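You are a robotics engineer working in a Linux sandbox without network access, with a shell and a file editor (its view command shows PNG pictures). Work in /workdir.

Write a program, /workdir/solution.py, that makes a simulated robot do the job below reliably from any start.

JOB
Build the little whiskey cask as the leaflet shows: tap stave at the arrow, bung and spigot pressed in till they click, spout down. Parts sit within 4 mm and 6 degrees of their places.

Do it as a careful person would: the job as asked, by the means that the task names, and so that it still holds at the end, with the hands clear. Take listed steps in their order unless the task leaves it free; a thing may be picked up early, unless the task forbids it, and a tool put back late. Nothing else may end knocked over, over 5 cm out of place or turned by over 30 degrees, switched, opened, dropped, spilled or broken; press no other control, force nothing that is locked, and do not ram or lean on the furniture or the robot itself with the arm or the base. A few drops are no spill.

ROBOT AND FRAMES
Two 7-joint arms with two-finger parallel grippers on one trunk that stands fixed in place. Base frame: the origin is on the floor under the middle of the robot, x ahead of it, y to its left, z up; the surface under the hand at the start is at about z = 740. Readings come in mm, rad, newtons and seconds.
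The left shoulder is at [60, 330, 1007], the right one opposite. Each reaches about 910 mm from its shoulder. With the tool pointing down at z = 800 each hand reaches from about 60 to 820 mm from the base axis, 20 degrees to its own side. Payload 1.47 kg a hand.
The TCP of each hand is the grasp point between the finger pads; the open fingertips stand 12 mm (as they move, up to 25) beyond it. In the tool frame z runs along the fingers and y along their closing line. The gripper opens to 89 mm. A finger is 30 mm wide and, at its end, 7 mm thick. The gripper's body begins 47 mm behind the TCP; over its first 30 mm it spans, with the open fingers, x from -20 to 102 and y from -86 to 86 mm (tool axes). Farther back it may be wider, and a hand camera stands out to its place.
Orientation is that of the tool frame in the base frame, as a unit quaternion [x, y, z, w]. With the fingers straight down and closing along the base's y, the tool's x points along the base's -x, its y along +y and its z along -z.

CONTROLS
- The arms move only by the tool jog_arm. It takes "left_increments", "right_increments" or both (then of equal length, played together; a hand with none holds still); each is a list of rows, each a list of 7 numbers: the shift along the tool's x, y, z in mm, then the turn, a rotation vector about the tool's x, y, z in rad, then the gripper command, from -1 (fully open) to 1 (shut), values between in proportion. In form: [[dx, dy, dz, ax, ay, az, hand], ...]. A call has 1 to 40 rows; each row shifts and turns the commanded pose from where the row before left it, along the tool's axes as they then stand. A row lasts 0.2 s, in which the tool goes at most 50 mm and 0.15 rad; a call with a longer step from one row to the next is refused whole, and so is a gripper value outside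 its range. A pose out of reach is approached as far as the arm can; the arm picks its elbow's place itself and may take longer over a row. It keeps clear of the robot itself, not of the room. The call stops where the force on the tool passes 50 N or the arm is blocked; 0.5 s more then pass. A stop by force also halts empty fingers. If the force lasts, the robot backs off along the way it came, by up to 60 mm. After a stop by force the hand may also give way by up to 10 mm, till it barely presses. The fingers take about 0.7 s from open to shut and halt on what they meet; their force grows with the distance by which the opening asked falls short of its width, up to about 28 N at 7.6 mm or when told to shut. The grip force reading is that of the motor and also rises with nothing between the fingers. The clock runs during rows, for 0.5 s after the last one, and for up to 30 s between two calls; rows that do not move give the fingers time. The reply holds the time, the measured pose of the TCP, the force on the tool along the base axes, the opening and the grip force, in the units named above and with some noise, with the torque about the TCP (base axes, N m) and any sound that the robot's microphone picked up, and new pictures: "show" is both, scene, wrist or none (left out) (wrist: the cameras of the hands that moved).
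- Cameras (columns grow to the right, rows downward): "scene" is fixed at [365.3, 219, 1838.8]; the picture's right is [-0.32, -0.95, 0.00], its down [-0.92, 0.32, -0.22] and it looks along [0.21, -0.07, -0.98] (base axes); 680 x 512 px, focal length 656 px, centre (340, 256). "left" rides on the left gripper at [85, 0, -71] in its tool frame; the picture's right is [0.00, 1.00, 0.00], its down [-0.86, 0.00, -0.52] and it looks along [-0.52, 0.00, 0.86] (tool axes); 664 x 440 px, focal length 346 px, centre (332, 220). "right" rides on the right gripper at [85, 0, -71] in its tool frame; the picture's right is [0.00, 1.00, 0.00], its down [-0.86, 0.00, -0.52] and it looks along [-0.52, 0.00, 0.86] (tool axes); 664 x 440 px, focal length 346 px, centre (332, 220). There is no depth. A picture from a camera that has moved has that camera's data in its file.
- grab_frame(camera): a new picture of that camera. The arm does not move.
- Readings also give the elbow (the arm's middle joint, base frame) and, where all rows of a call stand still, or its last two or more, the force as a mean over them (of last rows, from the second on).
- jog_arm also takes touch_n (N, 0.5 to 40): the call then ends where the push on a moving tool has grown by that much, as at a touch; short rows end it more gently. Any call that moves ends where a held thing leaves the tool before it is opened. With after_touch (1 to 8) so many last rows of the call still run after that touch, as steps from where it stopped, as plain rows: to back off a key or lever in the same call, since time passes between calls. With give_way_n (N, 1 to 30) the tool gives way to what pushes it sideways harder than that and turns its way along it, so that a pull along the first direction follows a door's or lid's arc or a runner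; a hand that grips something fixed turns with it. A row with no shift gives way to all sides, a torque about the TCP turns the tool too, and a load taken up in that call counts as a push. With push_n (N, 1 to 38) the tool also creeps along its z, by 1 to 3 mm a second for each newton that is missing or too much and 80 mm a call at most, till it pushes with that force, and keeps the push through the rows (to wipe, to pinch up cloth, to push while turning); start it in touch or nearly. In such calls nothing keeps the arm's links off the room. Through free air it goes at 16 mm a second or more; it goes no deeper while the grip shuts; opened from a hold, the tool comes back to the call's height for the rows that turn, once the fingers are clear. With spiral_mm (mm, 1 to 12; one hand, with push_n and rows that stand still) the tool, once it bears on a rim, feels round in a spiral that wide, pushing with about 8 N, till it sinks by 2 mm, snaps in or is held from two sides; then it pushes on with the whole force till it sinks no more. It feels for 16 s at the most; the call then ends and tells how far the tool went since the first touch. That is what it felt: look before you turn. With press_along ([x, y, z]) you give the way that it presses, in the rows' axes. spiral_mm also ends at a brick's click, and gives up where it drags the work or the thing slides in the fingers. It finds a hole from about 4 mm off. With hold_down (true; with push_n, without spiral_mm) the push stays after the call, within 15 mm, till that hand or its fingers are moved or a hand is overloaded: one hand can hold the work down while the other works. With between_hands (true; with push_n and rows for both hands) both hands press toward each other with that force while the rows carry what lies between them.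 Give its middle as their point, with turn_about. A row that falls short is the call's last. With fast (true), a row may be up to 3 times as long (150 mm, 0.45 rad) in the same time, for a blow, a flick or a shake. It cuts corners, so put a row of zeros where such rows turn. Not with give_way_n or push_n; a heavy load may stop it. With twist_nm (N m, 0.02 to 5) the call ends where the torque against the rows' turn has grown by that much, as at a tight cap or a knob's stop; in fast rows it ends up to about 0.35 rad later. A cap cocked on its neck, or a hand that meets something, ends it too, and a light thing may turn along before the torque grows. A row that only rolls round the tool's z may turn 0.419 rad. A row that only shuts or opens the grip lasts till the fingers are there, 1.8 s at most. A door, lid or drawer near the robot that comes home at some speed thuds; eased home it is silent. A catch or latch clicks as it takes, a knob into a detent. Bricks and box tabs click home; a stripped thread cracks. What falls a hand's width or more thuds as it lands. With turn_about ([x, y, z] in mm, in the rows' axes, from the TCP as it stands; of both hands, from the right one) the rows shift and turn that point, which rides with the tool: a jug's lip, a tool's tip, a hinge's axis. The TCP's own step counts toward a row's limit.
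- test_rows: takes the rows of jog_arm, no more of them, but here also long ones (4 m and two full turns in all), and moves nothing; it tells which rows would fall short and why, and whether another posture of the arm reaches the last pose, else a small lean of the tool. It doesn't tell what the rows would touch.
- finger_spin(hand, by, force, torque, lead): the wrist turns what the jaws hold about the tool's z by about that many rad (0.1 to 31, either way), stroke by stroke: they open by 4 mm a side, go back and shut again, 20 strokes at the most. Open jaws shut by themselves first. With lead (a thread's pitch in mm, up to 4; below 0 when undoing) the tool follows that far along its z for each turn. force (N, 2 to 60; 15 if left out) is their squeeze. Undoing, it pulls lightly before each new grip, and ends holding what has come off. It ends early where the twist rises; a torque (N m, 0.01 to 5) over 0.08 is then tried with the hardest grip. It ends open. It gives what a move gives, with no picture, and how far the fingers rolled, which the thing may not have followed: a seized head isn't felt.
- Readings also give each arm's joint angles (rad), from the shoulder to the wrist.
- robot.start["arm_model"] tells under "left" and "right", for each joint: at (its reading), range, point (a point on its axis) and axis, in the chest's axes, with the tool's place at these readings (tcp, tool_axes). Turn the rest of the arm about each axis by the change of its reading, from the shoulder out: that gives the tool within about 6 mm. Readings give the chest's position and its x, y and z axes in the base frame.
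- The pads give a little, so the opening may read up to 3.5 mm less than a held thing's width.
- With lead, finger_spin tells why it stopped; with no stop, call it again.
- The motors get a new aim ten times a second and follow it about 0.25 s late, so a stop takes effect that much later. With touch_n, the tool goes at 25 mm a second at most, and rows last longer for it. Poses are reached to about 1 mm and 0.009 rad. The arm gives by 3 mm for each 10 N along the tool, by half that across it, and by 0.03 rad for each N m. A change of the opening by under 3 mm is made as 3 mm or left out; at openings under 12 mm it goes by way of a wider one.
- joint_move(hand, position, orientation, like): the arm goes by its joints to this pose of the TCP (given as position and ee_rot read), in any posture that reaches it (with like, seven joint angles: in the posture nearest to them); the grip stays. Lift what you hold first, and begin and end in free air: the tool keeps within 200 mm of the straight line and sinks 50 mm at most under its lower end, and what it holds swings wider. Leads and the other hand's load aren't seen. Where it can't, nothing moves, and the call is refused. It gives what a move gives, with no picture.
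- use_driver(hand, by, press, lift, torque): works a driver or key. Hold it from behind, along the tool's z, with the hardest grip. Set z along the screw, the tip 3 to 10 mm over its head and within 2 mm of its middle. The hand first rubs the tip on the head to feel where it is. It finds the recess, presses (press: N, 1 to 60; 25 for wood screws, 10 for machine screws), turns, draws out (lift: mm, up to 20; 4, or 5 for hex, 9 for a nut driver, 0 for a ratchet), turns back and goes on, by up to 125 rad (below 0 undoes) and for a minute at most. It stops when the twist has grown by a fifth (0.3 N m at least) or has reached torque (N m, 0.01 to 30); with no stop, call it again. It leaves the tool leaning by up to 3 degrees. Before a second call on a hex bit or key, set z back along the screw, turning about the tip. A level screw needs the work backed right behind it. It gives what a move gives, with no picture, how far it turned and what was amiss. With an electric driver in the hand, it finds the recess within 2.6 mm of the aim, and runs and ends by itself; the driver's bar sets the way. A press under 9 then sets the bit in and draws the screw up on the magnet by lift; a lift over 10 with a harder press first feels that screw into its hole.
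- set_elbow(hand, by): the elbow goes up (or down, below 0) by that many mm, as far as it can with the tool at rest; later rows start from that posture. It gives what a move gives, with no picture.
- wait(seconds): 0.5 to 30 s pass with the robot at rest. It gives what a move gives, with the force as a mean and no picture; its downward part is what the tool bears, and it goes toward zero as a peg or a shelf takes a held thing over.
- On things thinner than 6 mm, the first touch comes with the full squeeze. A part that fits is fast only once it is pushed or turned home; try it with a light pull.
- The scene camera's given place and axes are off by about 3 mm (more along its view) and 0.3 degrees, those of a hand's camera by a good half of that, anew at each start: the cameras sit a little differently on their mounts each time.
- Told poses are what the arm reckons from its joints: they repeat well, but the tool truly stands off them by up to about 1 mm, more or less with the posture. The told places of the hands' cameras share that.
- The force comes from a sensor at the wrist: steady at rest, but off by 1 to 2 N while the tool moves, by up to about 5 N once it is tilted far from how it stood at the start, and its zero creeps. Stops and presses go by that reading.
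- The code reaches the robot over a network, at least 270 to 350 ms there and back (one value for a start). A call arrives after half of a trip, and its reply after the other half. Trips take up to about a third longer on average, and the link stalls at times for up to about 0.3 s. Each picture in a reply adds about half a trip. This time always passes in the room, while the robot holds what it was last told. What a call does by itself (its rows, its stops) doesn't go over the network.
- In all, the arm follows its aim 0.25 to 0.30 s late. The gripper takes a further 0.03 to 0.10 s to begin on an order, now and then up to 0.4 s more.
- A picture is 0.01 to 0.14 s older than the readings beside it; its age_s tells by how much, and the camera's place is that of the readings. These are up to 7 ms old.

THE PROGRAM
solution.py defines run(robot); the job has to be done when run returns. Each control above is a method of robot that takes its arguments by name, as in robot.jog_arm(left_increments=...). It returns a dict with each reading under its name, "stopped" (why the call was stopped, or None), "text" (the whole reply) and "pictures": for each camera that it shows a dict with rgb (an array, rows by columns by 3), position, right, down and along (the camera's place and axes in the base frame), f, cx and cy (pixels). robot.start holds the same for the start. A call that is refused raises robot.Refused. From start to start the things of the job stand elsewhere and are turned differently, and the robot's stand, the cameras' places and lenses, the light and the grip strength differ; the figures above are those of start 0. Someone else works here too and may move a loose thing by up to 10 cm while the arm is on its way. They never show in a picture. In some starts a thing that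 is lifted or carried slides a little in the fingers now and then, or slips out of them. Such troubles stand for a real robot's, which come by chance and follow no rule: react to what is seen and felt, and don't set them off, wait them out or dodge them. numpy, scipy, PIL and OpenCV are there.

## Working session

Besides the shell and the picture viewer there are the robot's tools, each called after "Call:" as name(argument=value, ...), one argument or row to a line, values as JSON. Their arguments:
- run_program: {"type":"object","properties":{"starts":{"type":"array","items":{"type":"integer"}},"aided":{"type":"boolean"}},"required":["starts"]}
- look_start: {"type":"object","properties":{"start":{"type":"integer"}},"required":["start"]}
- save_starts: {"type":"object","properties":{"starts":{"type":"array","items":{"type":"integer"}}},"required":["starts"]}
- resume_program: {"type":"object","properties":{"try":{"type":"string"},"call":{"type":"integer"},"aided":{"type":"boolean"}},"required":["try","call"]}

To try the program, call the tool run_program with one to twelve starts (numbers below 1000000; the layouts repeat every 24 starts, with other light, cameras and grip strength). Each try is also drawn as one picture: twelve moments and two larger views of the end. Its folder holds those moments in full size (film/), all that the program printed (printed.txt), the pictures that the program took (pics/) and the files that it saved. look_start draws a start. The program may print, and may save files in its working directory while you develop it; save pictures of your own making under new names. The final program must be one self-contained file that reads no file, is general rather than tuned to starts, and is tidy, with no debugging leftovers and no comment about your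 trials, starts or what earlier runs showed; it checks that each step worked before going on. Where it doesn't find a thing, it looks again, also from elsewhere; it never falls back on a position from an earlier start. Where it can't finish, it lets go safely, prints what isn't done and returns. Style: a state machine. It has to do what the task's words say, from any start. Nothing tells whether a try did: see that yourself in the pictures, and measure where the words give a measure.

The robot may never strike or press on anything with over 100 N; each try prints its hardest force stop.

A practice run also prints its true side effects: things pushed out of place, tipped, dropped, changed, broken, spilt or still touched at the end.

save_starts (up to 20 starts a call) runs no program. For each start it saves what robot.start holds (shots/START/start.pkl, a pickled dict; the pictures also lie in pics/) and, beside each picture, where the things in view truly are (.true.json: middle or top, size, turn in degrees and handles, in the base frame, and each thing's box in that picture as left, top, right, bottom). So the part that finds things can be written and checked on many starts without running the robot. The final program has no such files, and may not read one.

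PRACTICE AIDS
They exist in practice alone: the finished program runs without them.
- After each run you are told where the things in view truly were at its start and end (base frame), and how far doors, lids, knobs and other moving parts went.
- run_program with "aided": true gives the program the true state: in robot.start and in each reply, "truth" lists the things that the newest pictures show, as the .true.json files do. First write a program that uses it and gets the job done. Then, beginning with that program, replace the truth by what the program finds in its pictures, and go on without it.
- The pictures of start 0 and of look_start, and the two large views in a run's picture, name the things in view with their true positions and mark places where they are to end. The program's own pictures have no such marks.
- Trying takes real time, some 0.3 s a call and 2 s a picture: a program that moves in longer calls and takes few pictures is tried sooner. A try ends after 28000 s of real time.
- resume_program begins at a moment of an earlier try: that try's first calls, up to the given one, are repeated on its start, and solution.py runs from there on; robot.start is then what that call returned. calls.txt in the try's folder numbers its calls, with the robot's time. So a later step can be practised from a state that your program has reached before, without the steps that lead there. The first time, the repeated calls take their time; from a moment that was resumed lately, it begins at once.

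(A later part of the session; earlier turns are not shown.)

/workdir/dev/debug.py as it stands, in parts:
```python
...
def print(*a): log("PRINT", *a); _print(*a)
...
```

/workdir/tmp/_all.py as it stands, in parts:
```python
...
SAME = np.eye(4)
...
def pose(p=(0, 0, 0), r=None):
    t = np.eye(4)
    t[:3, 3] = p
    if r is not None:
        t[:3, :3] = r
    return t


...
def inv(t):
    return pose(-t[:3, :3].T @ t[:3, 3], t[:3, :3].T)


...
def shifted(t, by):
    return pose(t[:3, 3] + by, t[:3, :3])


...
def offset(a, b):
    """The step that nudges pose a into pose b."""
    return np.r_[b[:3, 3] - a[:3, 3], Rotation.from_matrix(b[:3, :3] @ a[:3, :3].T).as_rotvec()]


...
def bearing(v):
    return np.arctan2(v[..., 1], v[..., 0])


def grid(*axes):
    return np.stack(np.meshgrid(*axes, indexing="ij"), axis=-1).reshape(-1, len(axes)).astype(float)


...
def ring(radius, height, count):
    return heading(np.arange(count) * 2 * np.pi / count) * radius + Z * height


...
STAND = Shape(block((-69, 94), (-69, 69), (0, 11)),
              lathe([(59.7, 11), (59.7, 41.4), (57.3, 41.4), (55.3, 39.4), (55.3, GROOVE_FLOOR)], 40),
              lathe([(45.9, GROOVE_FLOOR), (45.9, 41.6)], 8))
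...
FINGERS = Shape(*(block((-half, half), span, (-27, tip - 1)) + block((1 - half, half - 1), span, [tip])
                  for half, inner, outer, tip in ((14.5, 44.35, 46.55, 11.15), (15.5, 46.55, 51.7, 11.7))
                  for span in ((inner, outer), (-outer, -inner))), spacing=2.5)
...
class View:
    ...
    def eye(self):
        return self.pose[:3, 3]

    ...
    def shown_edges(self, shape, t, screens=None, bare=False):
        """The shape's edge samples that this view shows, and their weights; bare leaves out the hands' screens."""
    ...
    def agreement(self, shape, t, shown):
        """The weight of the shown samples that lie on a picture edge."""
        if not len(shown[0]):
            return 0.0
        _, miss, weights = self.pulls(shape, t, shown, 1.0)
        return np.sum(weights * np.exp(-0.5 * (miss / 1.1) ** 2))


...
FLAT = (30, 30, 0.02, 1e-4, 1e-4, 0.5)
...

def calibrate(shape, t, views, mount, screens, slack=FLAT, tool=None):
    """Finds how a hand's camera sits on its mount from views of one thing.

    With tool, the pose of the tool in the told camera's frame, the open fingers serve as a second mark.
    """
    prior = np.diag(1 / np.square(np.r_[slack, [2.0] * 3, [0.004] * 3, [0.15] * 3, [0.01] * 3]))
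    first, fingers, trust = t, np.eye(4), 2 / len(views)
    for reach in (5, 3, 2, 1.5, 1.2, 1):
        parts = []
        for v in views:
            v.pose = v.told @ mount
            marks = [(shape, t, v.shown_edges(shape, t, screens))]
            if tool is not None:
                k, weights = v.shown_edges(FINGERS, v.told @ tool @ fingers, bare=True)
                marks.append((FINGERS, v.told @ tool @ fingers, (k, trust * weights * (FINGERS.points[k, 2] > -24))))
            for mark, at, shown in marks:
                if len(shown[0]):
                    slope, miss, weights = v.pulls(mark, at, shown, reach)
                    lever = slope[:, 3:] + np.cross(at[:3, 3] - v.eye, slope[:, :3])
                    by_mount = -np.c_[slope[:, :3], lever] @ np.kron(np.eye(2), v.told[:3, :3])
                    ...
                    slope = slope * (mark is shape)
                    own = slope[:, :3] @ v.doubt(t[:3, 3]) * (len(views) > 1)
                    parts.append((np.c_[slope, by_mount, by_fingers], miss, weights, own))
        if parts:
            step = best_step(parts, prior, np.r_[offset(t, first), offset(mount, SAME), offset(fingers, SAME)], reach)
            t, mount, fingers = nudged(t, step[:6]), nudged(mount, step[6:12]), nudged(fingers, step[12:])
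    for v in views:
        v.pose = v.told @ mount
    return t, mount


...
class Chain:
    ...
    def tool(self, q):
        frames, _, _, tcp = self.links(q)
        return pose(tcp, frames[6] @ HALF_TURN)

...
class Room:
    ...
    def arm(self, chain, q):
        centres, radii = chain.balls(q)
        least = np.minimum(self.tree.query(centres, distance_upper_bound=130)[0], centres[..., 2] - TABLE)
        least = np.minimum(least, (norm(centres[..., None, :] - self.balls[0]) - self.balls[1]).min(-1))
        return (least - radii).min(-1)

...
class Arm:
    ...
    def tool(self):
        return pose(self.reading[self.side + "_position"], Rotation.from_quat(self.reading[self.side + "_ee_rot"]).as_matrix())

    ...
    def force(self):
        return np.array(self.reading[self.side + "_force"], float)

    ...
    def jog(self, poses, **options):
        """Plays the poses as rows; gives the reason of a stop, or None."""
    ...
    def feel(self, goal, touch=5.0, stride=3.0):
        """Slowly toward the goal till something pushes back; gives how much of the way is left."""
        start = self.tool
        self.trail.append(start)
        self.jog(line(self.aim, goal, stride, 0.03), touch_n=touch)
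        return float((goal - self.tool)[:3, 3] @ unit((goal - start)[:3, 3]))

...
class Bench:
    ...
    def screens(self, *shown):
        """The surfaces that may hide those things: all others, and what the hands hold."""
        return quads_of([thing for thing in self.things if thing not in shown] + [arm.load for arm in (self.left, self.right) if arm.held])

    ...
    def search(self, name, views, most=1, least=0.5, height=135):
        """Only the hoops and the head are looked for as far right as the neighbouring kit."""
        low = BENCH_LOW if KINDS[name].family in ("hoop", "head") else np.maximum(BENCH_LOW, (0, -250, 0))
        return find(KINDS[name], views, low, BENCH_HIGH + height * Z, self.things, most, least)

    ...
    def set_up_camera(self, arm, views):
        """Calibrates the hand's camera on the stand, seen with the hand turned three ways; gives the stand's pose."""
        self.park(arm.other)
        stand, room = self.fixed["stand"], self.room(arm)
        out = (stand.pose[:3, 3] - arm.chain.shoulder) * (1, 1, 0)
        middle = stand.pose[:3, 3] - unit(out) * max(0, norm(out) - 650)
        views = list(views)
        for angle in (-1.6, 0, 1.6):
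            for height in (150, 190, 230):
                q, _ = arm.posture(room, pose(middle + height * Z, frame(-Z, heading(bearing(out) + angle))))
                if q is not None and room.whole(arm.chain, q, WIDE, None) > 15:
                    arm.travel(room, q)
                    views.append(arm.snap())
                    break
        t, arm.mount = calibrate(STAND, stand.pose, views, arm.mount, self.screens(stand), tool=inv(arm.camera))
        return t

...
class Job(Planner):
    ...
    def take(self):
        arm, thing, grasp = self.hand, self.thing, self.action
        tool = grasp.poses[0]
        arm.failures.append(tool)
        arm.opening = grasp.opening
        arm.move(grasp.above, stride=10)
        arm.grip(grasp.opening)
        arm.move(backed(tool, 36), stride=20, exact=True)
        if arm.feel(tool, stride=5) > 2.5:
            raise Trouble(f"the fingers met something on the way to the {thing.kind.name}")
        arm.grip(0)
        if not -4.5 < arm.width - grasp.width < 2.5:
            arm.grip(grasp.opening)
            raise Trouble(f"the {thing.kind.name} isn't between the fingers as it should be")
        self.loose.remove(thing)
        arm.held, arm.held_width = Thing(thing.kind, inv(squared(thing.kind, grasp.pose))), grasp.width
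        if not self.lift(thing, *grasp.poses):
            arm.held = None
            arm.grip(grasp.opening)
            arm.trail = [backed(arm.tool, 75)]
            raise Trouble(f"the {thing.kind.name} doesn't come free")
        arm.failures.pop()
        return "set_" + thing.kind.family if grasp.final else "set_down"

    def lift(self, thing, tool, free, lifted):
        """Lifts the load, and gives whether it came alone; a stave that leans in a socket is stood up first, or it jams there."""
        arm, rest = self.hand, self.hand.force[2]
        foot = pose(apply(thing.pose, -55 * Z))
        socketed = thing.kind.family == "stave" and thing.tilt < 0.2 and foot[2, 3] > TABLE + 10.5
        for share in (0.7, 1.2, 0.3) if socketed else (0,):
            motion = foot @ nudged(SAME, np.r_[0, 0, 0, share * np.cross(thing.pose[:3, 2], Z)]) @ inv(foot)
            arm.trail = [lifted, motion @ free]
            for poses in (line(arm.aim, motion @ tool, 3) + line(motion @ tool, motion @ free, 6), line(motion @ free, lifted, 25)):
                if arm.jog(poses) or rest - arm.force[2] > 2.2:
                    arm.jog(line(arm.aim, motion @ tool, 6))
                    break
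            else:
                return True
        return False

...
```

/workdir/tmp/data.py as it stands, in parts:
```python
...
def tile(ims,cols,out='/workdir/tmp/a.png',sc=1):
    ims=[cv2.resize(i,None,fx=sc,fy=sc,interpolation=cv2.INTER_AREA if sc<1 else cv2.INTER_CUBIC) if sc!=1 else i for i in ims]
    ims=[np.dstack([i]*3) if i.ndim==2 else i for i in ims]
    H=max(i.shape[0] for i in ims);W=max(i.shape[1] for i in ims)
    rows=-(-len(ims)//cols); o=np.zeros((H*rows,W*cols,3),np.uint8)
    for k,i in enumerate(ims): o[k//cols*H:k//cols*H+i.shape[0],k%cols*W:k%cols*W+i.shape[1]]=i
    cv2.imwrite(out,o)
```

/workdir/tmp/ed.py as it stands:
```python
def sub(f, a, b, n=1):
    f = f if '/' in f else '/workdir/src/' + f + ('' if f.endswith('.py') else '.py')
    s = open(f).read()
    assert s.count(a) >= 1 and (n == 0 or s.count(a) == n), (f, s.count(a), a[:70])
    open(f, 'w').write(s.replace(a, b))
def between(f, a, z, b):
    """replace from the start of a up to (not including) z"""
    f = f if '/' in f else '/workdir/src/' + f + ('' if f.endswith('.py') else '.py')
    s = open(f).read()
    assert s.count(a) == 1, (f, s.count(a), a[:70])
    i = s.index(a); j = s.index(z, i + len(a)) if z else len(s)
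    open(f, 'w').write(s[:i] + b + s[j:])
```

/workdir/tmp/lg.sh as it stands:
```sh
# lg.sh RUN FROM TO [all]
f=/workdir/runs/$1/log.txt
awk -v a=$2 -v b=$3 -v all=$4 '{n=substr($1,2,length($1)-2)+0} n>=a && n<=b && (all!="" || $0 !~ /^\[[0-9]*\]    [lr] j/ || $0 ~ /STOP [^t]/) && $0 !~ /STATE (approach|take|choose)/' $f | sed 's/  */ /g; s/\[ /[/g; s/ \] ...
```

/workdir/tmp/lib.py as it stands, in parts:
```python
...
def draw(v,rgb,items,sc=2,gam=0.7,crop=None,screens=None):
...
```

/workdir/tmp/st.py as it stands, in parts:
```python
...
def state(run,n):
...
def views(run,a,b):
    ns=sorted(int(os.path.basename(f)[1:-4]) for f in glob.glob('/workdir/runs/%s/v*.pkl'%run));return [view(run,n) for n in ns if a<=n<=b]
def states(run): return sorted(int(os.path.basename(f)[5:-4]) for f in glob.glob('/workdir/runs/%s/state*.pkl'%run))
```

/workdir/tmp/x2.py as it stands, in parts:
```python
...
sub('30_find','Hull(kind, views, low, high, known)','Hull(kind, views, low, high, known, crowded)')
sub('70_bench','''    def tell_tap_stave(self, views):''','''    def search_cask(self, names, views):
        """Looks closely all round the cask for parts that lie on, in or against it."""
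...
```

```bash
cd /workdir/tmp; cat > cal.py <<'E'
from st import *
run=sys.argv[1];j,_=state(run,states(run)[0]);V=views(run,0,states(run)[0])
R=[v for v in V if v.d['side']=='right'];L=[v for v in V if v.d['side']=='left'];st=j.fixed['stand'];scr=j.screens(st)
print([v.eye.round() for v in R])
def show(tag,arm,vs,t0,m0=SAME,**k):
    t,m=calibrate(STAND,t0,vs,m0,scr,tool=inv(arm.camera),**k)
    print(tag,(offset(SAME,m)*[1,1,1,573,573,573]).round(1),t[:2,3].round(1),'%.1f'%np.degrees(bearing(t[:3,0])),['%.2f/%d'%(v.agreement(STAND,t,s)/(s[1].sum()+1e-6),s[1].sum()) for v in vs for s in [v.shown_edges(STAND,t,scr)]]);return t,m
show('L',j.left,L,st.pose)
t,m=show('R',j.right,R,st.pose);t,m=show('R again',j.right,R,t,m);t,m=show('R again',j.right,R,t,m)
ims=[draw(v,v.rgb,[(STAND,t),(FINGERS,v.told@inv(j.right.camera))],sc=2,screens=None) for v in R[-3:]]
tile([cv2.resize(i,None,fx=.6,fy=.6,interpolation=cv2.INTER_AREA) for i in ims],2)
show('R 3',j.right,R[-3:],st.pose)
show('R pinned',j.right,R,st.pose,slack=(.7,.7,.02,1e-4,1e-4,.005))
E
SEE=1 python3 cal.py 023_start352
```

```text
[array([ 400., -251., 1109.]), array([ 580., -280., 1110.]), array([ 720., -199., 1109.]), array([ 619.,  -41., 1109.]), array([ 430.,  -49., 1109.]), array([617.,  -5., 960.]), array([634., 116., 960.]), array([512., 130., 960.])]
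L [ 1.9 -0.3  0.1 -0.9 -0.7 -2.4] [567.  64.] 177.2 ['0.68/381', '0.78/321', '0.71/109', '0.00/0', '0.77/15', '0.77/42', '0.76/337', '0.71/356', '0.71/361']
R [-0.6  0.5 -0.7 -3.4  4.5  3. ] [565.7  64.6] 176.9 ['0.68/214', '0.69/358', '0.65/217', '0.67/382', '0.46/303', '0.28/348', '0.32/352', '0.59/323']
R again [-0.   0.3 -1.3 -3.5  3.9  3. ] [565.7  65.1] 177.0 ['0.66/214', '0.71/358', '0.66/219', '0.71/382', '0.55/304', '0.32/348', '0.35/352', '0.57/323']
R again [ 1.   0.  -2.5 -2.6  3.1  3.2] [566.4  66.6] 177.1 ['0.65/214', '0.72/358', '0.69/217', '0.72/381', '0.69/304', '0.40/362', '0.45/353', '0.47/323']
R 3 [-0.7 -0.   0.1 -4.   4.6  4.4] [565.7  64.2] 176.0 ['0.30/346', '0.34/351', '0.68/323']
R pinned [-0.7  0.5 -0.7 -3.5  4.9  3.2] [566.   64.4] 177.0 ['0.69/213', '0.68/358', '0.66/218', '0.66/382', '0.44/303', '0.31/348', '0.31/351', '0.59/323']
```

View /workdir/tmp/a.png

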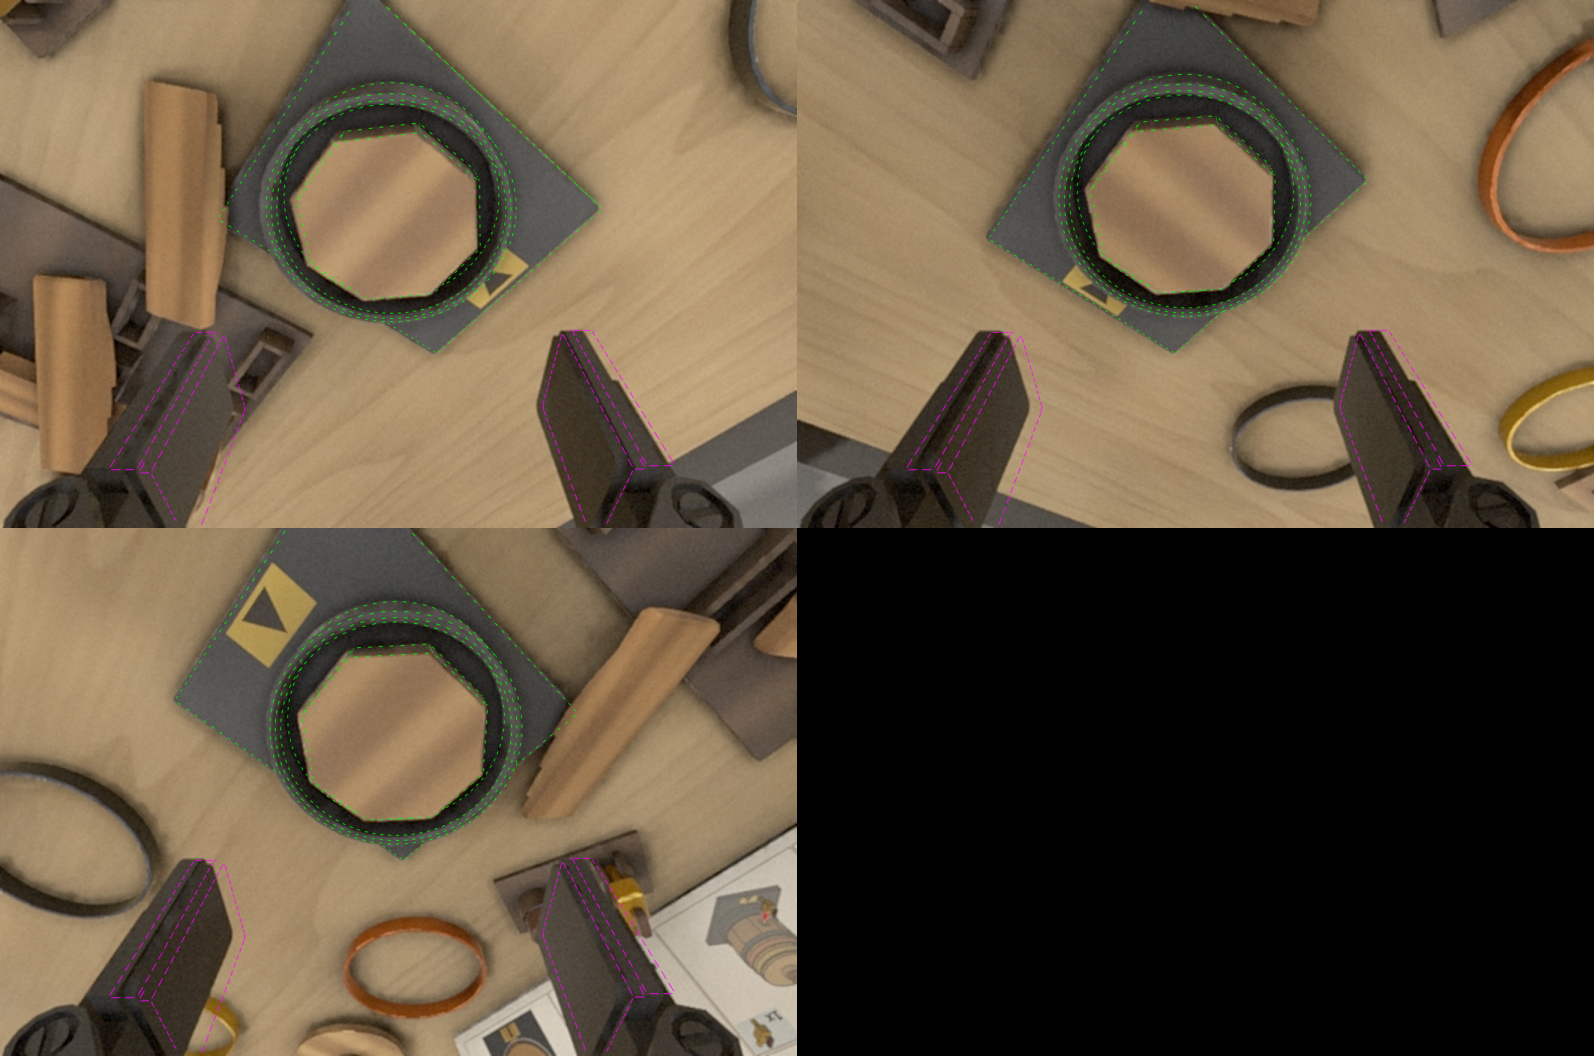

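```bash
cd /workdir/tmp; cat > cal.py <<'E'
from st import *
for run in sys.argv[1:]:
  j,_=state(run,states(run)[0]);V=views(run,0,states(run)[0]);st=j.fixed['stand'];scr=j.screens(st)
  for arm in(j.left,j.right):
    vs=[v for v in V if v.d['side']==arm.side];tool=inv(arm.camera);R=[];t0=time.time()
    for s in [(0,0,0),(3.5,0,0),(-3.5,0,0),(0,3.5,0),(0,-3.5,0)]:
        t,m=calibrate(STAND,st.pose,vs,pose(s),scr,tool=tool)
        a=[(v.agreement(STAND,t,sh),sh[1].sum()) for v in vs[-3:] for sh in [v.shown_edges(STAND,t,scr)]];v=vs[-1];f=v.told@tool;sh=v.shown_edges(FINGERS,f,bare=True)
        R.append((np.sum(a,0)[0]/np.sum(a,0)[1],v.agreement(FINGERS,f,sh)/sh[1].sum(),(offset(SAME,m)*[1,1,1,573,573,573]).round(1)))
    b=max(R,key=lambda r:r[0])
    print(run[-3:],arm.side[0],' '.join('%.2f/%.2f'%r[:2] for r in R),R[0][2],b[2] if b[0]>R[0][0]+.02 else '','%.0fs'%(time.time()-t0),flush=True)
E
(SEE=1 python3 cal.py 023_start3{52,36,38,41} 022_start31{6,7,8} > dryA.txt & SEE=1 python3 cal.py 023_start3{43,46,47,49} 022_start3{19,20,22} > dryB.txt; wait); cat dryA.txt dryB.txt
```

```text
352 l 0.73/0.48 0.72/0.56 0.41/0.31 0.60/0.34 0.71/0.30 [ 1.9 -0.3  0.1 -0.9 -0.7 -2.4]  15s
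352 r 0.39/0.16 0.66/0.53 0.31/0.26 0.46/0.22 0.33/0.29 [-0.6  0.5 -0.7 -3.4  4.5  3. ] [ 4.6  0.7 -0.9 -0.5 -1.3  1.4] 9s
336 l 0.69/0.56 0.62/0.31 0.78/0.32 0.69/0.57 0.76/0.26 [-0.4  0.5 -1.1  1.5 -0.5 -0.4] [-1.2 -0.8 -1.6 -0.4  0.6  0.1] 6s
336 r 0.74/0.59 0.61/0.34 0.69/0.35 0.74/0.59 0.48/0.25 [-0.1  1.3 -0.5 -1.4  1.1  1.9]  6s
338 l 0.74/0.59 0.54/0.24 0.68/0.22 0.74/0.60 0.73/0.46 [ 0.  -0.5  1.7 -0.4  0.2 -1.1]  6s
338 r 0.74/0.58 0.47/0.22 0.57/0.21 0.73/0.52 0.74/0.57 [ 0.7 -1.6  1.3 -1.6 -2.3 -0.7]  6s
341 l 0.63/0.41 0.53/0.38 0.34/0.10 0.63/0.41 0.56/0.34 [ 0.5  0.4  1.5  1.6  1.9 -1.3]  12s
341 r 0.76/0.57 0.47/0.23 0.76/0.57 0.74/0.26 0.76/0.57 [-1.1 -0.4 -2.  -1.6  0.3  0.2]  7s
316 l 0.74/0.52 0.42/0.34 0.74/0.40 0.74/0.52 0.48/0.39 [-1.2  1.2 -0.6 -0.3 -0.6 -1.9]  6s
316 r 0.71/0.70 0.47/0.37 0.43/0.27 0.69/0.56 0.50/0.37 [ 0.6 -0.4  3.2  1.3 -0.3  0.8]  6s
317 l 0.67/0.56 0.49/0.33 0.51/0.27 0.67/0.56 0.65/0.31 [ 0.2  0.9  1.1  1.8 -0.9 -0.1]  15s
317 r 0.76/0.59 0.48/0.20 0.48/0.26 0.76/0.59 0.70/0.35 [-0.5  0.6 -0.5  0.   1.5  0.2]  10s
318 l 0.76/0.53 0.58/0.34 0.58/0.25 0.76/0.52 0.76/0.50 [ 0.6  0.3 -1.3  0.5 -2.3 -1.3]  7s
318 r 0.73/0.36 0.44/0.26 0.65/0.37 0.74/0.57 0.50/0.27 [ 0.1  1.4 -0.1 -0.5 -3.2 -0.6]  7s
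343 l 0.69/0.55 0.69/0.55 0.35/0.13 0.73/0.32 0.45/0.27 [ 2.9 -0.6  0.3 -3.1 -2.5 -0.6] [ 1.5  0.3  2.1 -1.1  0.3 -0.1] 17s
343 r 0.75/0.55 0.39/0.18 0.56/0.37 0.75/0.55 0.48/0.32 [-0.7  0.6  1.9  0.5 -1.1 -0.1]  7s
346 l 0.74/0.67 0.41/0.16 0.74/0.67 0.52/0.33 0.74/0.67 [-0.7 -2.   2.2 -0.8 -0.7  0.8]  6s
346 r 0.74/0.62 0.54/0.35 0.59/0.23 0.74/0.62 0.74/0.62 [ 0.3 -0.9  1.4  0.5 -0.9  1. ]  6s
347 l 0.75/0.31 0.48/0.27 0.72/0.31 0.74/0.57 0.67/0.28 [-0.3  0.4  1.8 -0.5 -0.6 -1.5]  7s
347 r 0.75/0.50 0.57/0.12 0.75/0.50 0.75/0.50 0.72/0.31 [-0.7  1.7 -2.7 -1.   1.2  1. ]  5s
349 l 0.75/0.53 0.65/0.26 0.44/0.26 0.41/0.41 0.75/0.53 [ 0.  -2.2  1.5 -0.2  2.6 -0.4]  12s
349 r 0.77/0.68 0.44/0.26 0.54/0.39 0.77/0.68 0.44/0.31 [-0.5  0.1  2.6 -0.9 -1.3  0.9]  7s
319 l 0.71/0.42 0.51/0.33 0.51/0.14 0.70/0.32 0.71/0.42 [-0.2 -0.5 -2.6 -0.7 -0.6 -1.4]  6s
319 r 0.74/0.54 0.69/0.32 0.47/0.18 0.74/0.54 0.44/0.30 [ 0.8  1.7  0.7  0.4 -0.8 -0.1]  6s
320 l 0.72/0.46 0.49/0.44 0.53/0.24 0.73/0.30 0.68/0.36 [ 1.5 -0.3  1.1  1.  -4.8  0.4]  15s
320 r 0.73/0.30 0.50/0.31 0.44/0.36 0.76/0.61 0.40/0.23 [-0.3  0.3  3.  -0.9  3.3  0.3] [ 0.4  1.5  3.7  1.4  2.2 -0.5] 11s
322 l 0.76/0.53 0.38/0.17 0.76/0.53 0.54/0.29 0.74/0.54 [-1.8 -0.4 -1.6 -0.5 -0.8 -1.1]  8s
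322 r 0.74/0.70 0.56/0.49 0.45/0.28 0.47/0.34 0.68/0.42 [ 1.3 -0.9  2.5  2.   0.2  0.7]  5s
```

```bash
cd /workdir/tmp; python3 - <<'E'
from ed import *
between('20_view','def calibrate(shape','        parts = []\n        for v in views:\n            v.pose','''def seen_fingers(views, tool):
    """The shift of the open fingers, across the camera's view, that suits their edges in the pictures best."""
    def merit(shift):
        return sum(v.agreement(FINGERS, v.told @ pose(shift) @ tool, s) for v, s in zip(views, shown))

    shown, best = [v.shown_edges(FINGERS, v.told @ tool, bare=True) for v in views], np.zeros(3)
    for steps in (np.linspace(-3, 3, 13), np.linspace(-0.3, 0.3, 3)):
        best = max(best + grid(steps, steps, steps[len(steps) // 2] + 2 * np.array([-1, 0, 1]) * steps[-1] / 3), key=merit)
    return inv(tool) @ pose(best) @ tool


def calibrate(shape, t, views, mount, screens, slack=FLAT, tool=None):
    """Finds how a hand's camera sits on its mount from views of one thing.

    With tool, the pose of the tool in the told camera's frame, the open fingers then serve as a second mark.
    """
    prior = np.diag(1 / np.square(np.r_[slack, [2.0] * 3, [0.004] * 3, [0.15] * 3, [0.01] * 3]))
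    first, fingers, trust = t, np.eye(4), 2 / len(views)
    for reach in (5, 3, 2, 1.5, 1.2, 1) if tool is None else (1.5, 1.2, 1, 1):
''')
sub('20_view','''    first, fingers, trust = t, np.eye(4), 2 / len(views)
''','''    first, fingers, trust = t, np.eye(4), 2 / len(views)
    if tool is not None:
        for _ in range(2):
            t, mount = calibrate(shape, t, views, mount, screens, slack)
        fingers = seen_fingers(views[-2:], tool)
''')
E
cat > cal.py <<'E'
from st import *
import _all
old=_all.seen_fingers
def sf(vs,tool):
    f=old(vs,tool);sc('stand',vs0,vs[-1].pose,None);print('fing',(tool@f@inv(tool))[:3,3].round(1),end=' ');return f
def sc(tag,vs,_,t):
    print((offset(SAME,inv(vs[-1].told)@vs[-1].pose)*[1,1,1,573,573,573]).round(1),end=' ')
_all.seen_fingers=sf
for run in sys.argv[1:]:
  j,_=state(run,states(run)[0]);V=views(run,0,states(run)[0]);st=j.fixed['stand'];scr=j.screens(st)
  for arm in(j.left,j.right):
    vs0=vs=[v for v in V if v.d['side']==arm.side];tool=inv(arm.camera);t0=time.time();print(run[-3:],arm.side[0],end=' ')
    t,m=calibrate(STAND,st.pose,vs,SAME,scr,tool=tool)
    a=[(v.agreement(STAND,t,sh),sh[1].sum()) for v in vs[-3:] for sh in [v.shown_edges(STAND,t,scr)]];v=vs[-1];f=v.told@tool;sh=v.shown_edges(FINGERS,f,bare=True)
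    sc('',vs,0,0);print('%.2f/%.2f'%(np.sum(a,0)[0]/np.sum(a,0)[1],v.agreement(FINGERS,f,sh)/sh[1].sum()),t[:2,3].round(1),'%.0fs'%(time.time()-t0),flush=True)
E
(SEE=1 python3 cal.py 023_start3{52,36,38,41} 022_start31{6,7,8} > dryA.txt & SEE=1 python3 cal.py 023_start3{43,46,47,49} 022_start3{19,20,22} > dryB.txt; wait); cat dryA.txt dryB.txt | sed 's/  */ /g; s/\[ /[/g'
```

```text
352 l [0.8 -1. 1. -2. 1.4 -1.8] fing [-1. -0.5 0.2] [2.1 -0.3 0.1 -0.9 -1.1 -2.6] 0.72/0.56 [567. 64.] 2s
352 r [4.4 -0.3 -1.3 -2.3 -1. 1.7] fing [-0.2 -1. -0.2] [4.6 0.7 -0.9 -0.6 -1.3 1.4] 0.66/0.53 [566.7 66.7] 5s
336 l [-0.9 -1.2 -1.1 -1.1 0.1 -0.4] fing [-0.5 -1.7 -0.2] [-0.4 0.5 -1.1 1.6 -0.5 -0.4] 0.69/0.56 [520.8 124.8] 3s
336 r [0.2 1.2 -1.2 -1.8 0.7 1.8] fing [0.3 -0.8 0.2] [-0.1 1.3 -0.5 -1.4 1.1 1.9] 0.74/0.59 [521.2 125.5] 4s
338 l [-0.7 -0.3 2.4 -0. 1.6 -0.7] fing [-0.5 0.2 0.2] [0. -0.5 1.7 -0.4 0.2 -1.2] 0.74/0.60 [560.1 70.8] 3s
338 r [0.1 -1.9 0.7 -2.3 -1.6 -0.2] fing [-0.5 -0.7 -0.2] [0.7 -1.6 1.3 -1.6 -2.3 -0.7] 0.74/0.58 [559.2 70.6] 4s
341 l [1.8 -0.4 0.5 0. -0.4 -2. ] fing [1.5 -0.8 -1.8] [0.5 0.4 1.5 1.6 1.9 -1.3] 0.63/0.42 [618.2 80. ] 5s
341 r [-0.6 -0.1 -1.4 -1. -0.3 -0.2] fing [0.5 0.2 0.2] [-1.1 -0.4 -2. -1.6 0.3 0.2] 0.76/0.57 [619.7 78.4] 6s
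316 l [-1.8 0.7 -1.2 -1.1 -0. -1.5] fing [-0.7 -0.8 0. ] [-1.2 1.2 -0.6 -0.3 -0.6 -1.9] 0.74/0.52 [598.7 57. ] 4s
316 r [0.9 -0.5 1.7 0.5 -0.8 0.5] fing [0.2 0. -1.8] [0.5 -0.4 3.2 1.4 -0.2 0.8] 0.71/0.70 [599.4 58.5] 5s
317 l [0.8 -0.7 1. -0.8 -1.9 -0.5] fing [0.5 -1.5 -0.2] [0.2 0.9 1.1 1.8 -0.9 -0.1] 0.67/0.56 [617.4 77. ] 5s
317 r [-0.1 0.2 -1.1 -1. 0.8 -0. ] fing [0.5 -1. 0.2] [-0.5 0.6 -0.5 0. 1.5 0.2] 0.76/0.59 [618.9 78. ] 3s
318 l [0.1 -0.2 -1.8 -0.3 -1.8 -1. ] fing [-0.5 -0.7 -0.2] [0.6 0.3 -1.3 0.5 -2.3 -1.3] 0.76/0.53 [603.7 52.2] 4s
318 r [-0.3 1.6 -0.2 -0.2 -2.7 -0.4] fing [0.2 -1.5 0. ] [-0.5 2.4 0.4 1.3 -2.4 -0.3] 0.74/0.57 [604.1 53.8] 3s
343 l [2.1 -0.2 1.2 -2.3 -1. -0.4] fing [-0.8 -0.3 1.8] [2.9 -0.6 0.3 -3.1 -2.5 -0.6] 0.69/0.55 [538.1 58.9] 3s
343 r [-1.4 0.2 1.2 -0.3 0. 0.4] fing [-0.7 -0.8 0. ] [-0.7 0.6 1.9 0.5 -1.1 -0.1] 0.74/0.55 [537.2 58.1] 5s
346 l [-0.6 -2.2 3.1 -1.3 -0.6 0.6] fing [0.3 0. 0.2] [-0.7 -2. 2.2 -0.8 -0.7 0.8] 0.74/0.67 [576.4 82.4] 3s
346 r [-0. -1. 1.3 0.2 -0.5 1.2] fing [-0.2 0. -0.2] [0.3 -0.9 1.4 0.5 -0.9 1. ] 0.74/0.62 [575.1 82.2] 4s
347 l [-0.7 0.6 1.7 0. -0. -1.2] fing [0.5 -1.8 0. ] [-1.1 1.5 2.4 1.5 0.9 -0.9] 0.75/0.57 [569.1 155. ] 4s
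347 r [-0.2 1.4 -2.8 -1.8 0.6 0.5] fing [0.5 -0.5 0. ] [-0.7 1.7 -2.7 -1. 1.3 1. ] 0.75/0.50 [569.7 154.1] 3s
349 l [0.9 -3. 2.3 -2. 1.2 -1.4] fing [1. -0.5 0.2] [0. -2.2 1.5 -0.2 2.6 -0.4] 0.75/0.53 [606.2 4.6] 5s
349 r [-0.7 -0.1 2.2 -1.4 -0.8 1.1] fing [-0.2 -0.2 -0.2] [-0.5 0.1 2.6 -0.9 -1.3 0.9] 0.77/0.68 [606.7 2.9] 7s
319 l [-1.3 -0.5 -2.7 -0.6 0.8 -0.8] fing [-1.3 -0.3 -0.2] [-0.2 -0.5 -2.6 -0.7 -0.6 -1.4] 0.71/0.42 [537. 59.7] 4s
319 r [0.9 0.7 0.1 -1.5 -0.7 0.1] fing [0. -1.5 0.2] [0.8 1.7 0.7 0.3 -0.8 -0.1] 0.74/0.54 [536.3 60.3] 5s
320 l [0.6 0. 0.6 1.6 -3.6 1. ] fing [-1. 0.3 -0.2] [1.5 -0.4 1.1 0.9 -4.9 0.3] 0.72/0.47 [614.8 10.6] 5s
320 r [0.1 0.5 2.7 -0.7 2.7 -0.1] fing [-0.2 -0.7 -1.8] [0.4 1.5 3.7 1.4 2.2 -0.5] 0.76/0.61 [613.4 11.2] 3s
322 l [-2.2 -0.3 -2.4 -0.4 -0.4 -0.8] fing [-0.5 -0.5 0. ] [-1.8 -0.4 -1.6 -0.5 -0.8 -1.1] 0.76/0.53 [575. 82.4] 3s
322 r [1.1 -1.2 1.5 1. 0.7 0.8] fing [-0.2 -0.2 -1.8] [1.3 -0.9 2.5 2. 0.2 0.6] 0.74/0.70 [575.8 81.4] 4s
```

```bash
cd /workdir/tmp; python3 - <<'E'
from ed import *
between('20_view','def calibrate(shape','        parts = []\n        for v in views:\n            v.pose','''def calibrate(shape, t, views, mount, screens, slack=FLAT, tool=None):
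    """Finds how a hand's camera sits on its mount from views of one thing; gives the thing's pose, the mount and their merit.

    With tool, the pose of the tool in the told camera's frame, the open fingers then serve as a second mark.
    """
    prior = np.diag(1 / np.square(np.r_[slack, [2.0] * 3, [0.004] * 3, [0.15] * 3, [0.01] * 3]))
    first, fingers, trust = t, np.eye(4), 2 / len(views)
    if tool is not None:
        fits = [calibrate(shape, t, views, shifted(mount, by), screens, slack) for by in [np.zeros(3), *ring(3.5, 0, 4)]]
        t, mount, _ = max(fits, key=lambda found: found[2])
        t, mount, _ = calibrate(shape, t, views, mount, screens, slack)
        fingers = seen_fingers(views[-2:], tool)
    for reach in (5, 3, 2, 1.5, 1.2, 1) if tool is None else (1.5, 1.2, 1, 1):
''')
sub('20_view','''    return t, mount
''','''    return t, mount, sum(v.agreement(shape, t, v.shown_edges(shape, t, screens)) for v in views)
''')
sub('20_view','''    for steps in (np.linspace(-3, 3, 13), np.linspace(-0.3, 0.3, 3)):
        best = max(best + grid(steps, steps, steps[len(steps) // 2] + 2 * np.array([-1, 0, 1]) * steps[-1] / 3), key=merit)''','''    for across, along in ((np.linspace(-3, 3, 13), (-2, 0, 2)), ((-0.3, 0, 0.3), (-0.7, 0, 0.7))):
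        best = max(best + grid(across, across, along), key=merit)''')
sub('20_view','The shift of the open fingers, across the camera\'s view, that suits','The shift of the open fingers that suits')
sub('70_bench','t, arm.mount = calibrate(','t, arm.mount, _ = calibrate(')
# the weight of a lift is measured against free air
sub('80_job','''        if arm.feel(tool, stride=5) > 2.5:''','''        unladen = arm.force[2]
        if arm.feel(tool, stride=5) > 2.5:''')
sub('80_job','if not self.lift(thing, *grasp.poses):','if not self.lift(thing, unladen, *grasp.poses):')
sub('80_job','def lift(self, thing, tool, free, lifted):','def lift(self, thing, unladen, tool, free, lifted):')
sub('80_job','''        arm, rest = self.hand, self.hand.force[2]
        foot''','''        arm, heavy = self.hand, 2.5 if thing.kind.family == "stave" else 4.0
        foot''')
sub('80_job','if arm.jog(poses) or rest - arm.force[2] > 2.2:','if arm.jog(poses) or unladen - arm.force[2] > heavy:')
E
cd ..; for r in 023_start349 023_start336 023_start338 023_start341 023_start343 023_start346 023_start347; do echo == $r; python3 - runs/$r/log.txt <<'E'
import re,sys
on=False;out=''
for l in open(sys.argv[1]):
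    l=re.sub(r' +',' ',l.rstrip()).replace('[ ','[').replace(' ]',']')
    if 'STATE' in l:
        on='set_spigot' in l
        if on: out+='\n'+l.split()[0]
    elif on:
        if ' load ' in l: out+=' load'+l.split('load')[1]
        elif 'sighted' in l: out+=' S'+' '.join(l.split()[2:6])
        elif 'feel left' in l: out+=' f'+l.split()[-1]
        elif 'heard' in l: out+=' SNAP'+re.search(r'F (\[.*?\])',l)[1]
        elif 'PRINT' in l: out+=' FAIL'
print(out.strip())
E
done | cut -c1-330
```

```text
== 023_start349
[1005] load 0.66 [1.1 0.2 1.4 -1.3 -0.4 0.4] ERR [1.8 -0.5 0.9] STrue [-0.5 0.4 -0.1 load 0.65 [1.4 0.1 -0.8 0.2 1.3 0.2] ERR [0.1 -0.4 0.6] STrue [-0.4 0.1 0.1 f14.2 f1.3 f10.1 FAIL
[1051] load 0.70 [2. 0.1 -1.3 0.7 -0.9 -0.6] ERR [1.4 0.5 0.2] STrue [-0.8 0.3 -0.2 load 0.66 [0. 0. -0. -0.3 -0.3 -0.2] ERR [1.3 -0.2 -0.2] STrue [-0.8 0.4 0.4 f0.5 f9.9 FAIL
[1155] load 0.69 [1.3 0.1 0.2 0.1 -1. 0.3] ERR [0.4 0.4 0.1] STrue [-0.7 0.3 -0.1 load 0.70 [1.1 0. -0.7 0.1 1.9 -0.1] ERR [-0.2 0.3 1.2] STrue [-0.7 0.2 0. f15.1 f0.6 f9.8 FAIL
[1262] load 0.65 [-1.4 0. 1.4 0.7 1.5 -0.8] ERR [1.1 2.2 0.3] STrue [-0.4 0.7 -0. load 0.65 [0.1 0.1 -0.4 0. -0.5 -0.3] ERR [1. 1.7 0.2] STrue [1.2 0.7 0.1 f1.0 f10.1 FAIL
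[1367] load 0.68 [0.1 0.2 0.4 -0.5 -1.8 0.3] ERR [0.3 0.7 0.6] STrue [-1. 0.4 -0. load 0.65 [0.4 0.1 -0.2 0.1 0.1 -0.3] ERR [0.7 0.1 0.7] STrue [0.4 0.5 -0. f2.1 f9.7 FAIL
[1468] load 0.67 [-0.4 -0.1 1.9 1.9 3.4 -0.2] ERR [1.1 1.2 0.1] STrue [-0.4 1.2 -0.3 load 0.68 [0.1 -0. 0.1 -0.2 0.8 -0.3] ERR [0.8 1. 0.2] STrue [0.1 0.6 0.1 f1.2 f10.2 SNAP[-25.3 5.6 8.]
== 023_start336
[1108] load 0.57 [0.9 -0.2 -0.2 1.1 -0.1 -0.2] ERR [-1.9 -0.9 -0.1] STrue [-1.3 -1.9 -0.2 load 0.56 [-0.1 -0. 0.2 0. 0.3 0.2] ERR [-1.8 -1.1 -0.2] STrue [-0.5 -0.7 -0. f-0.9 f9.7 SNAP[-24. 4.7 15.4]
== 023_start338
[797] load 0.66 [-1.2 -0.1 -0.9 -0.5 -2.7 -0.3] ERR [0.5 -1.3 -0.4] SFalse [0. 0. 0. load 0.65 [0.4 -0. -0.1 -0.1 1.2 0.1] ERR [0.9 -1.2 -0.6] STrue [1. -0.7 -0.6 f11.2 f-0.4 f9.3 SNAP[26.6 0.1 -10.6]
== 023_start341
[1004] load 0.65 [-2.6 0.1 5.6 -0.3 -1.7 0.9] ERR [0.4 4.4 0.5] STrue [0.6 0.6 0.2 load 0.66 [-1.3 0.1 2.1 0. 2.2 -0.2] ERR [0.4 5.6 -1.8] STrue [0.4 0.9 0.3 f0.7
[1037] load 0.69 [0.1 0.1 2.1 0.6 -0. 0.1] ERR [1.1 1.5 0.] SFalse [0. 0. 0. load 0.66 [-0.5 0. 0.4 -0.1 0.3 -0.1] ERR [1.2 2.7 -0.6] SFalse [0. 0. 0. f1.5 f9.3 SNAP[-5.1 -23.6 5.6]
== 023_start343
[1338] load 0.70 [0.1 -0.1 -0.8 -0.4 -1.4 -0.6] ERR [0.2 -1. 0.4] SFalse [0. 0. 0. load 0.70 [-0.3 -0.1 0.2 0.1 1.5 0.1] ERR [0.6 -1.4 -0.2] STrue [-0.1 -0.2 0.1 f-0.4 f9.2 SNAP[19.5 -1.6 -6.1]
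== 023_start346
[1320] load 0.68 [-0.5 0.1 1.7 -0.8 -0.6 0.3] ERR [1.3 -0.7 0.2] STrue [0.4 -0.1 0.2 load 0.70 [0.1 0. 0. 0.3 0.3 -0.1] ERR [0.9 -0.4 0.5] STrue [-0.1 -0.4 0.1 f1.2 f10.3 SNAP[-24.9 5.8 11.]
== 023_start347
[1032] load 0.61 [0.3 0.4 3.8 -0.2 -1.2 0.] ERR [-0. 1.1 -0.3] STrue [-0.4 -0.6 0.2 load 0.62 [0.1 0.2 0.2 -0.1 -0.5 -0.6] ERR [-0.2 0.5 0.] STrue [-0.3 -0.9 0.3 f0.4 f10.2 SNAP[-26.6 4.4 11.]
```

```bash
cd /workdir; W=100 bash tmp/lg.sh 023_start349 1066 1096 all | grep -v "load\|sighted" | cut -c1-80; echo; W=100 bash tmp/lg.sh 023_start349 1495 1514 all | cut -c1-90
```

```text
[1066] l jog_ 1 [501.6 9.7 830.4] w 16.0 F [-0.5 -0.2 -1.2] t 1853.7 stops so fa
[1067] l jog_ 1 [501.5 9.8 830.3] w 16.0 F [-0.8 -0.2 -1.1] t 1854.7 stops so fa
[1068] l jog_ 1 [502.2 10.6 830.1] w 16.0 F [-0.9 -0.3 -1.] t 1855.9 stops so fa
[1069] l jog_ 11 T [522.2 9.5 830.7] w 16.0 F [-0.9 0. -0.4] t 1859.0 stops so f
[1069] feel left 0.5
[1070] r jog_ 1 [504.4 -209.3 951.6] w 0.0 F [-0.3 0.2 -0.5] t 1860.7 stops so f
[1071] r join 0 [504.4 -210.7 1102.3] w 0.0 F [-0.3 -0.1 -0.4] t 1864.8 stops so
[1072] r join 0 [606.2 4.8 978.2] w 0.0 F [0.4 0. -0.7] t 1867.2 stops so far=1,
[1073] r jog_ 3 [605.9 3.6 958.1] w 0.0 F [0.2 -0.1 -0.5] t 1868.7 stops so far=
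[1074] r jog_ 1 [606.2 4.9 958.2] w 0.0 F [0.2 0.1 -0.7] t 1869.8 stops so far=1
[1075] r jog_ 13 T [606.1 4.7 949.6] w 0.0 F [-0.1 0.1 0.1] t 1872.5 STOP touch 
[1075] feel left 9.9
[1076] r jog_ 4 [607. 5.1 949.5] w 0.0 F [-2.7 -1.2 11.9] t 1874.2 stops so far=
[1077] r jog_ 4 [607.4 5.5 949.4] w 0.0 F [-4. -2.7 21.1] t 1875.8 stops so far=
[1078] r jog_ 4 [608.1 6.2 949.5] w 0.0 F [-6.8 -4.1 31.7] t 1877.5 stops so far
[1079] l jog_ 1 [523.4 8.8 831.] w 16.0 F [-0.6 -0.4 -1.4] t 1878.6 stops so far
[1080] l jog_ 1 [524.1 9.1 831.1] w 16.0 F [-4. 0.4 -0.8] t 1879.7 stops so far=
[1081] l jog_ 1 [524.4 9. 831.2] w 16.0 F [-7. 1. 0.5] t 1880.7 stops so far=1, 
[1082] l jog_ 1 [524.8 8.7 831.4] w 16.0 F [-11.5 2.2 2.6] t 1882.0 stops so far
[1083] l jog_ 1 [524.9 8.6 831.4] w 16.0 F [-14.5 2.4 3.5] t 1883.0 stops so far
[1084] l jog_ 1 [525.1 8.4 831.4] w 16.0 F [-19. 4.2 5.5] t 1884.1 stops so far=
[1085] l jog_ 1 [525.3 8.3 831.4] w 16.0 F [-21.2 5.7 6.6] t 1885.2 stops so far
[1086] l jog_ 1 [525.4 8.1 831.4] w 16.0 F [-25.1 6.8 8.5] t 1886.3 stops so far
[1087] l jog_ 1 [525.6 8. 831.5] w 16.0 F [-27.9 7.1 9.4] t 1887.4 stops so far=
[1088] l jog_ 1 [525.8 7.8 831.6] w 16.0 F [-32.8 9.2 11.4] t 1888.5 stops so fa
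[1089] l jog_ 1 [526.1 7.6 831.5] w 16.0 F [-37.4 10.9 13.3] t 1889.6 stops so f
[1090] l jog_ 1 [526.2 7.4 831.5] w 16.0 F [-39.5 11.1 13.9] t 1890.7 stops so f
[1091] l jog_ 1 [526.4 7.1 831.6] w 16.0 F [-43.9 12.4 15.9] t 1891.8 stops so f
[1092] l jog_ 1 [525.2 7.6 831.] w 16.0 F [-9.6 -0.1 2.3] t 1892.9 stops so far=
[1093] l jog_ 1 [524.9 7.8 831.] w 16.0 F [-3.9 -1.1 -0.8] t 1894.0 stops so far
[1094] l jog_ 1 [524.8 8.3 831.] w 16.0 F [-1.9 -1. 0.] t 1895.1 stops so far=1,
[1094] PRINT set_spigot: the spigot doesn't click
[1094] STATE recover built 13 real 2360
[1095] l jog_ 8 [477.1 12.9 853.9] w 16.0 F [-0.7 -0.2 -1.3] t 1898.4 stops so f
[1096] r jog_ 3 [605.1 3.3 950.3] w 0.0 F [0.2 -0.1 -0.2] t 1899.8 stops so far=
[1096] STATE set_down built 13 real 2380

[1495] l jog_ 1 [521.3 8.6 834.9] w 16.0 F [-13.3 2.6 4.1] t 2571.8 stops so far=1, the ha
[1496] l jog_ 1 [521.6 8.2 835.2] w 16.0 F [-17.3 3.6 5.9] t 2572.8 stops so far=1, the ha
[1497] l jog_ 1 [521.8 8. 835.3] w 16.0 F [-20.7 4.3 7.2] t 2573.9 stops so far=1, the har
[1498] l jog_ 1 [521.9 7.8 835.3] w 16.0 F [-23.7 5.9 8.9] t 2575.1 stops so far=1, the ha
[1499] l jog_ 1 [522.1 7.7 835.4] w 16.0 F [-26.9 5.7 9.8] t 2576.1 stops so far=1, the ha
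[1500] l jog_ 1 [523. 7.1 834.6] w 16.0 F [-29.2 7.3 10.1] t 2577.2 stops so far=1, the ha
[1501] l jog_ 1 [527.1 7.2 834.1] w 16.0 F [-25.3 5.6 8.] t 2578.3 heard=snap stops so far
[1502] l jog_ 1 [526.3 7.6 833.4] w 16.0 F [-5.8 -1.3 -0.2] t 2579.3 stops so far=1, the h
[1503] l jog_ 1 [526. 7.8 833.3] w 16.0 F [-3.7 -1.7 -1.] t 2580.5 stops so far=1, the har
[1504] l jog_ 1 [525.8 8.3 833.3] w 16.0 F [-1.7 -1.8 -1.9] t 2581.6 stops so far=1, the h
[1505] l jog_ 1 [525.6 9.5 834.] w 25.3 F [-0.9 -0.3 -0.5] t 2582.8 stops so far=1, the ha
[1506] l jog_ 5 [508.6 11.4 881.1] w 25.3 F [-0.9 -0.5 -0.8] t 2584.7 stops so far=1, the 
[1507] r jog_ 3 [634.2 -25.5 923.9] w 0.0 F [1. -0.1 -0.4] t 2586.2 stops so far=1, the ha
[1507] STATE inspect built 14 real 3650
[1508] l jog_ 12 [419.5 430. 1029.6] w 25.3 F [-0.7 -0.5 -0.8] t 2590.3 stops so far=1, th
[1509] r join 0 [524.8 -214.3 1097.1] w 0.0 F [0.5 -0.4 -0.7] t 2592.5 stops so far=1, the
[1510] r join 0 [525. -214.5 946.7] w 0.0 F [1.2 -0.7 -0.5] t 2593.9 stops so far=1, the h
[1511] r jog_ 1 [524.8 -214. 946.8] w 89.0 F [0.7 -0.5 -0.5] t 2595.7 stops so far=1, the 
[1514] r join 0 [420.3 -430.1 1029.9] w 89.0 F [0.7 -0.1 -0.3] t 2600.3 stops so far=1, th
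```

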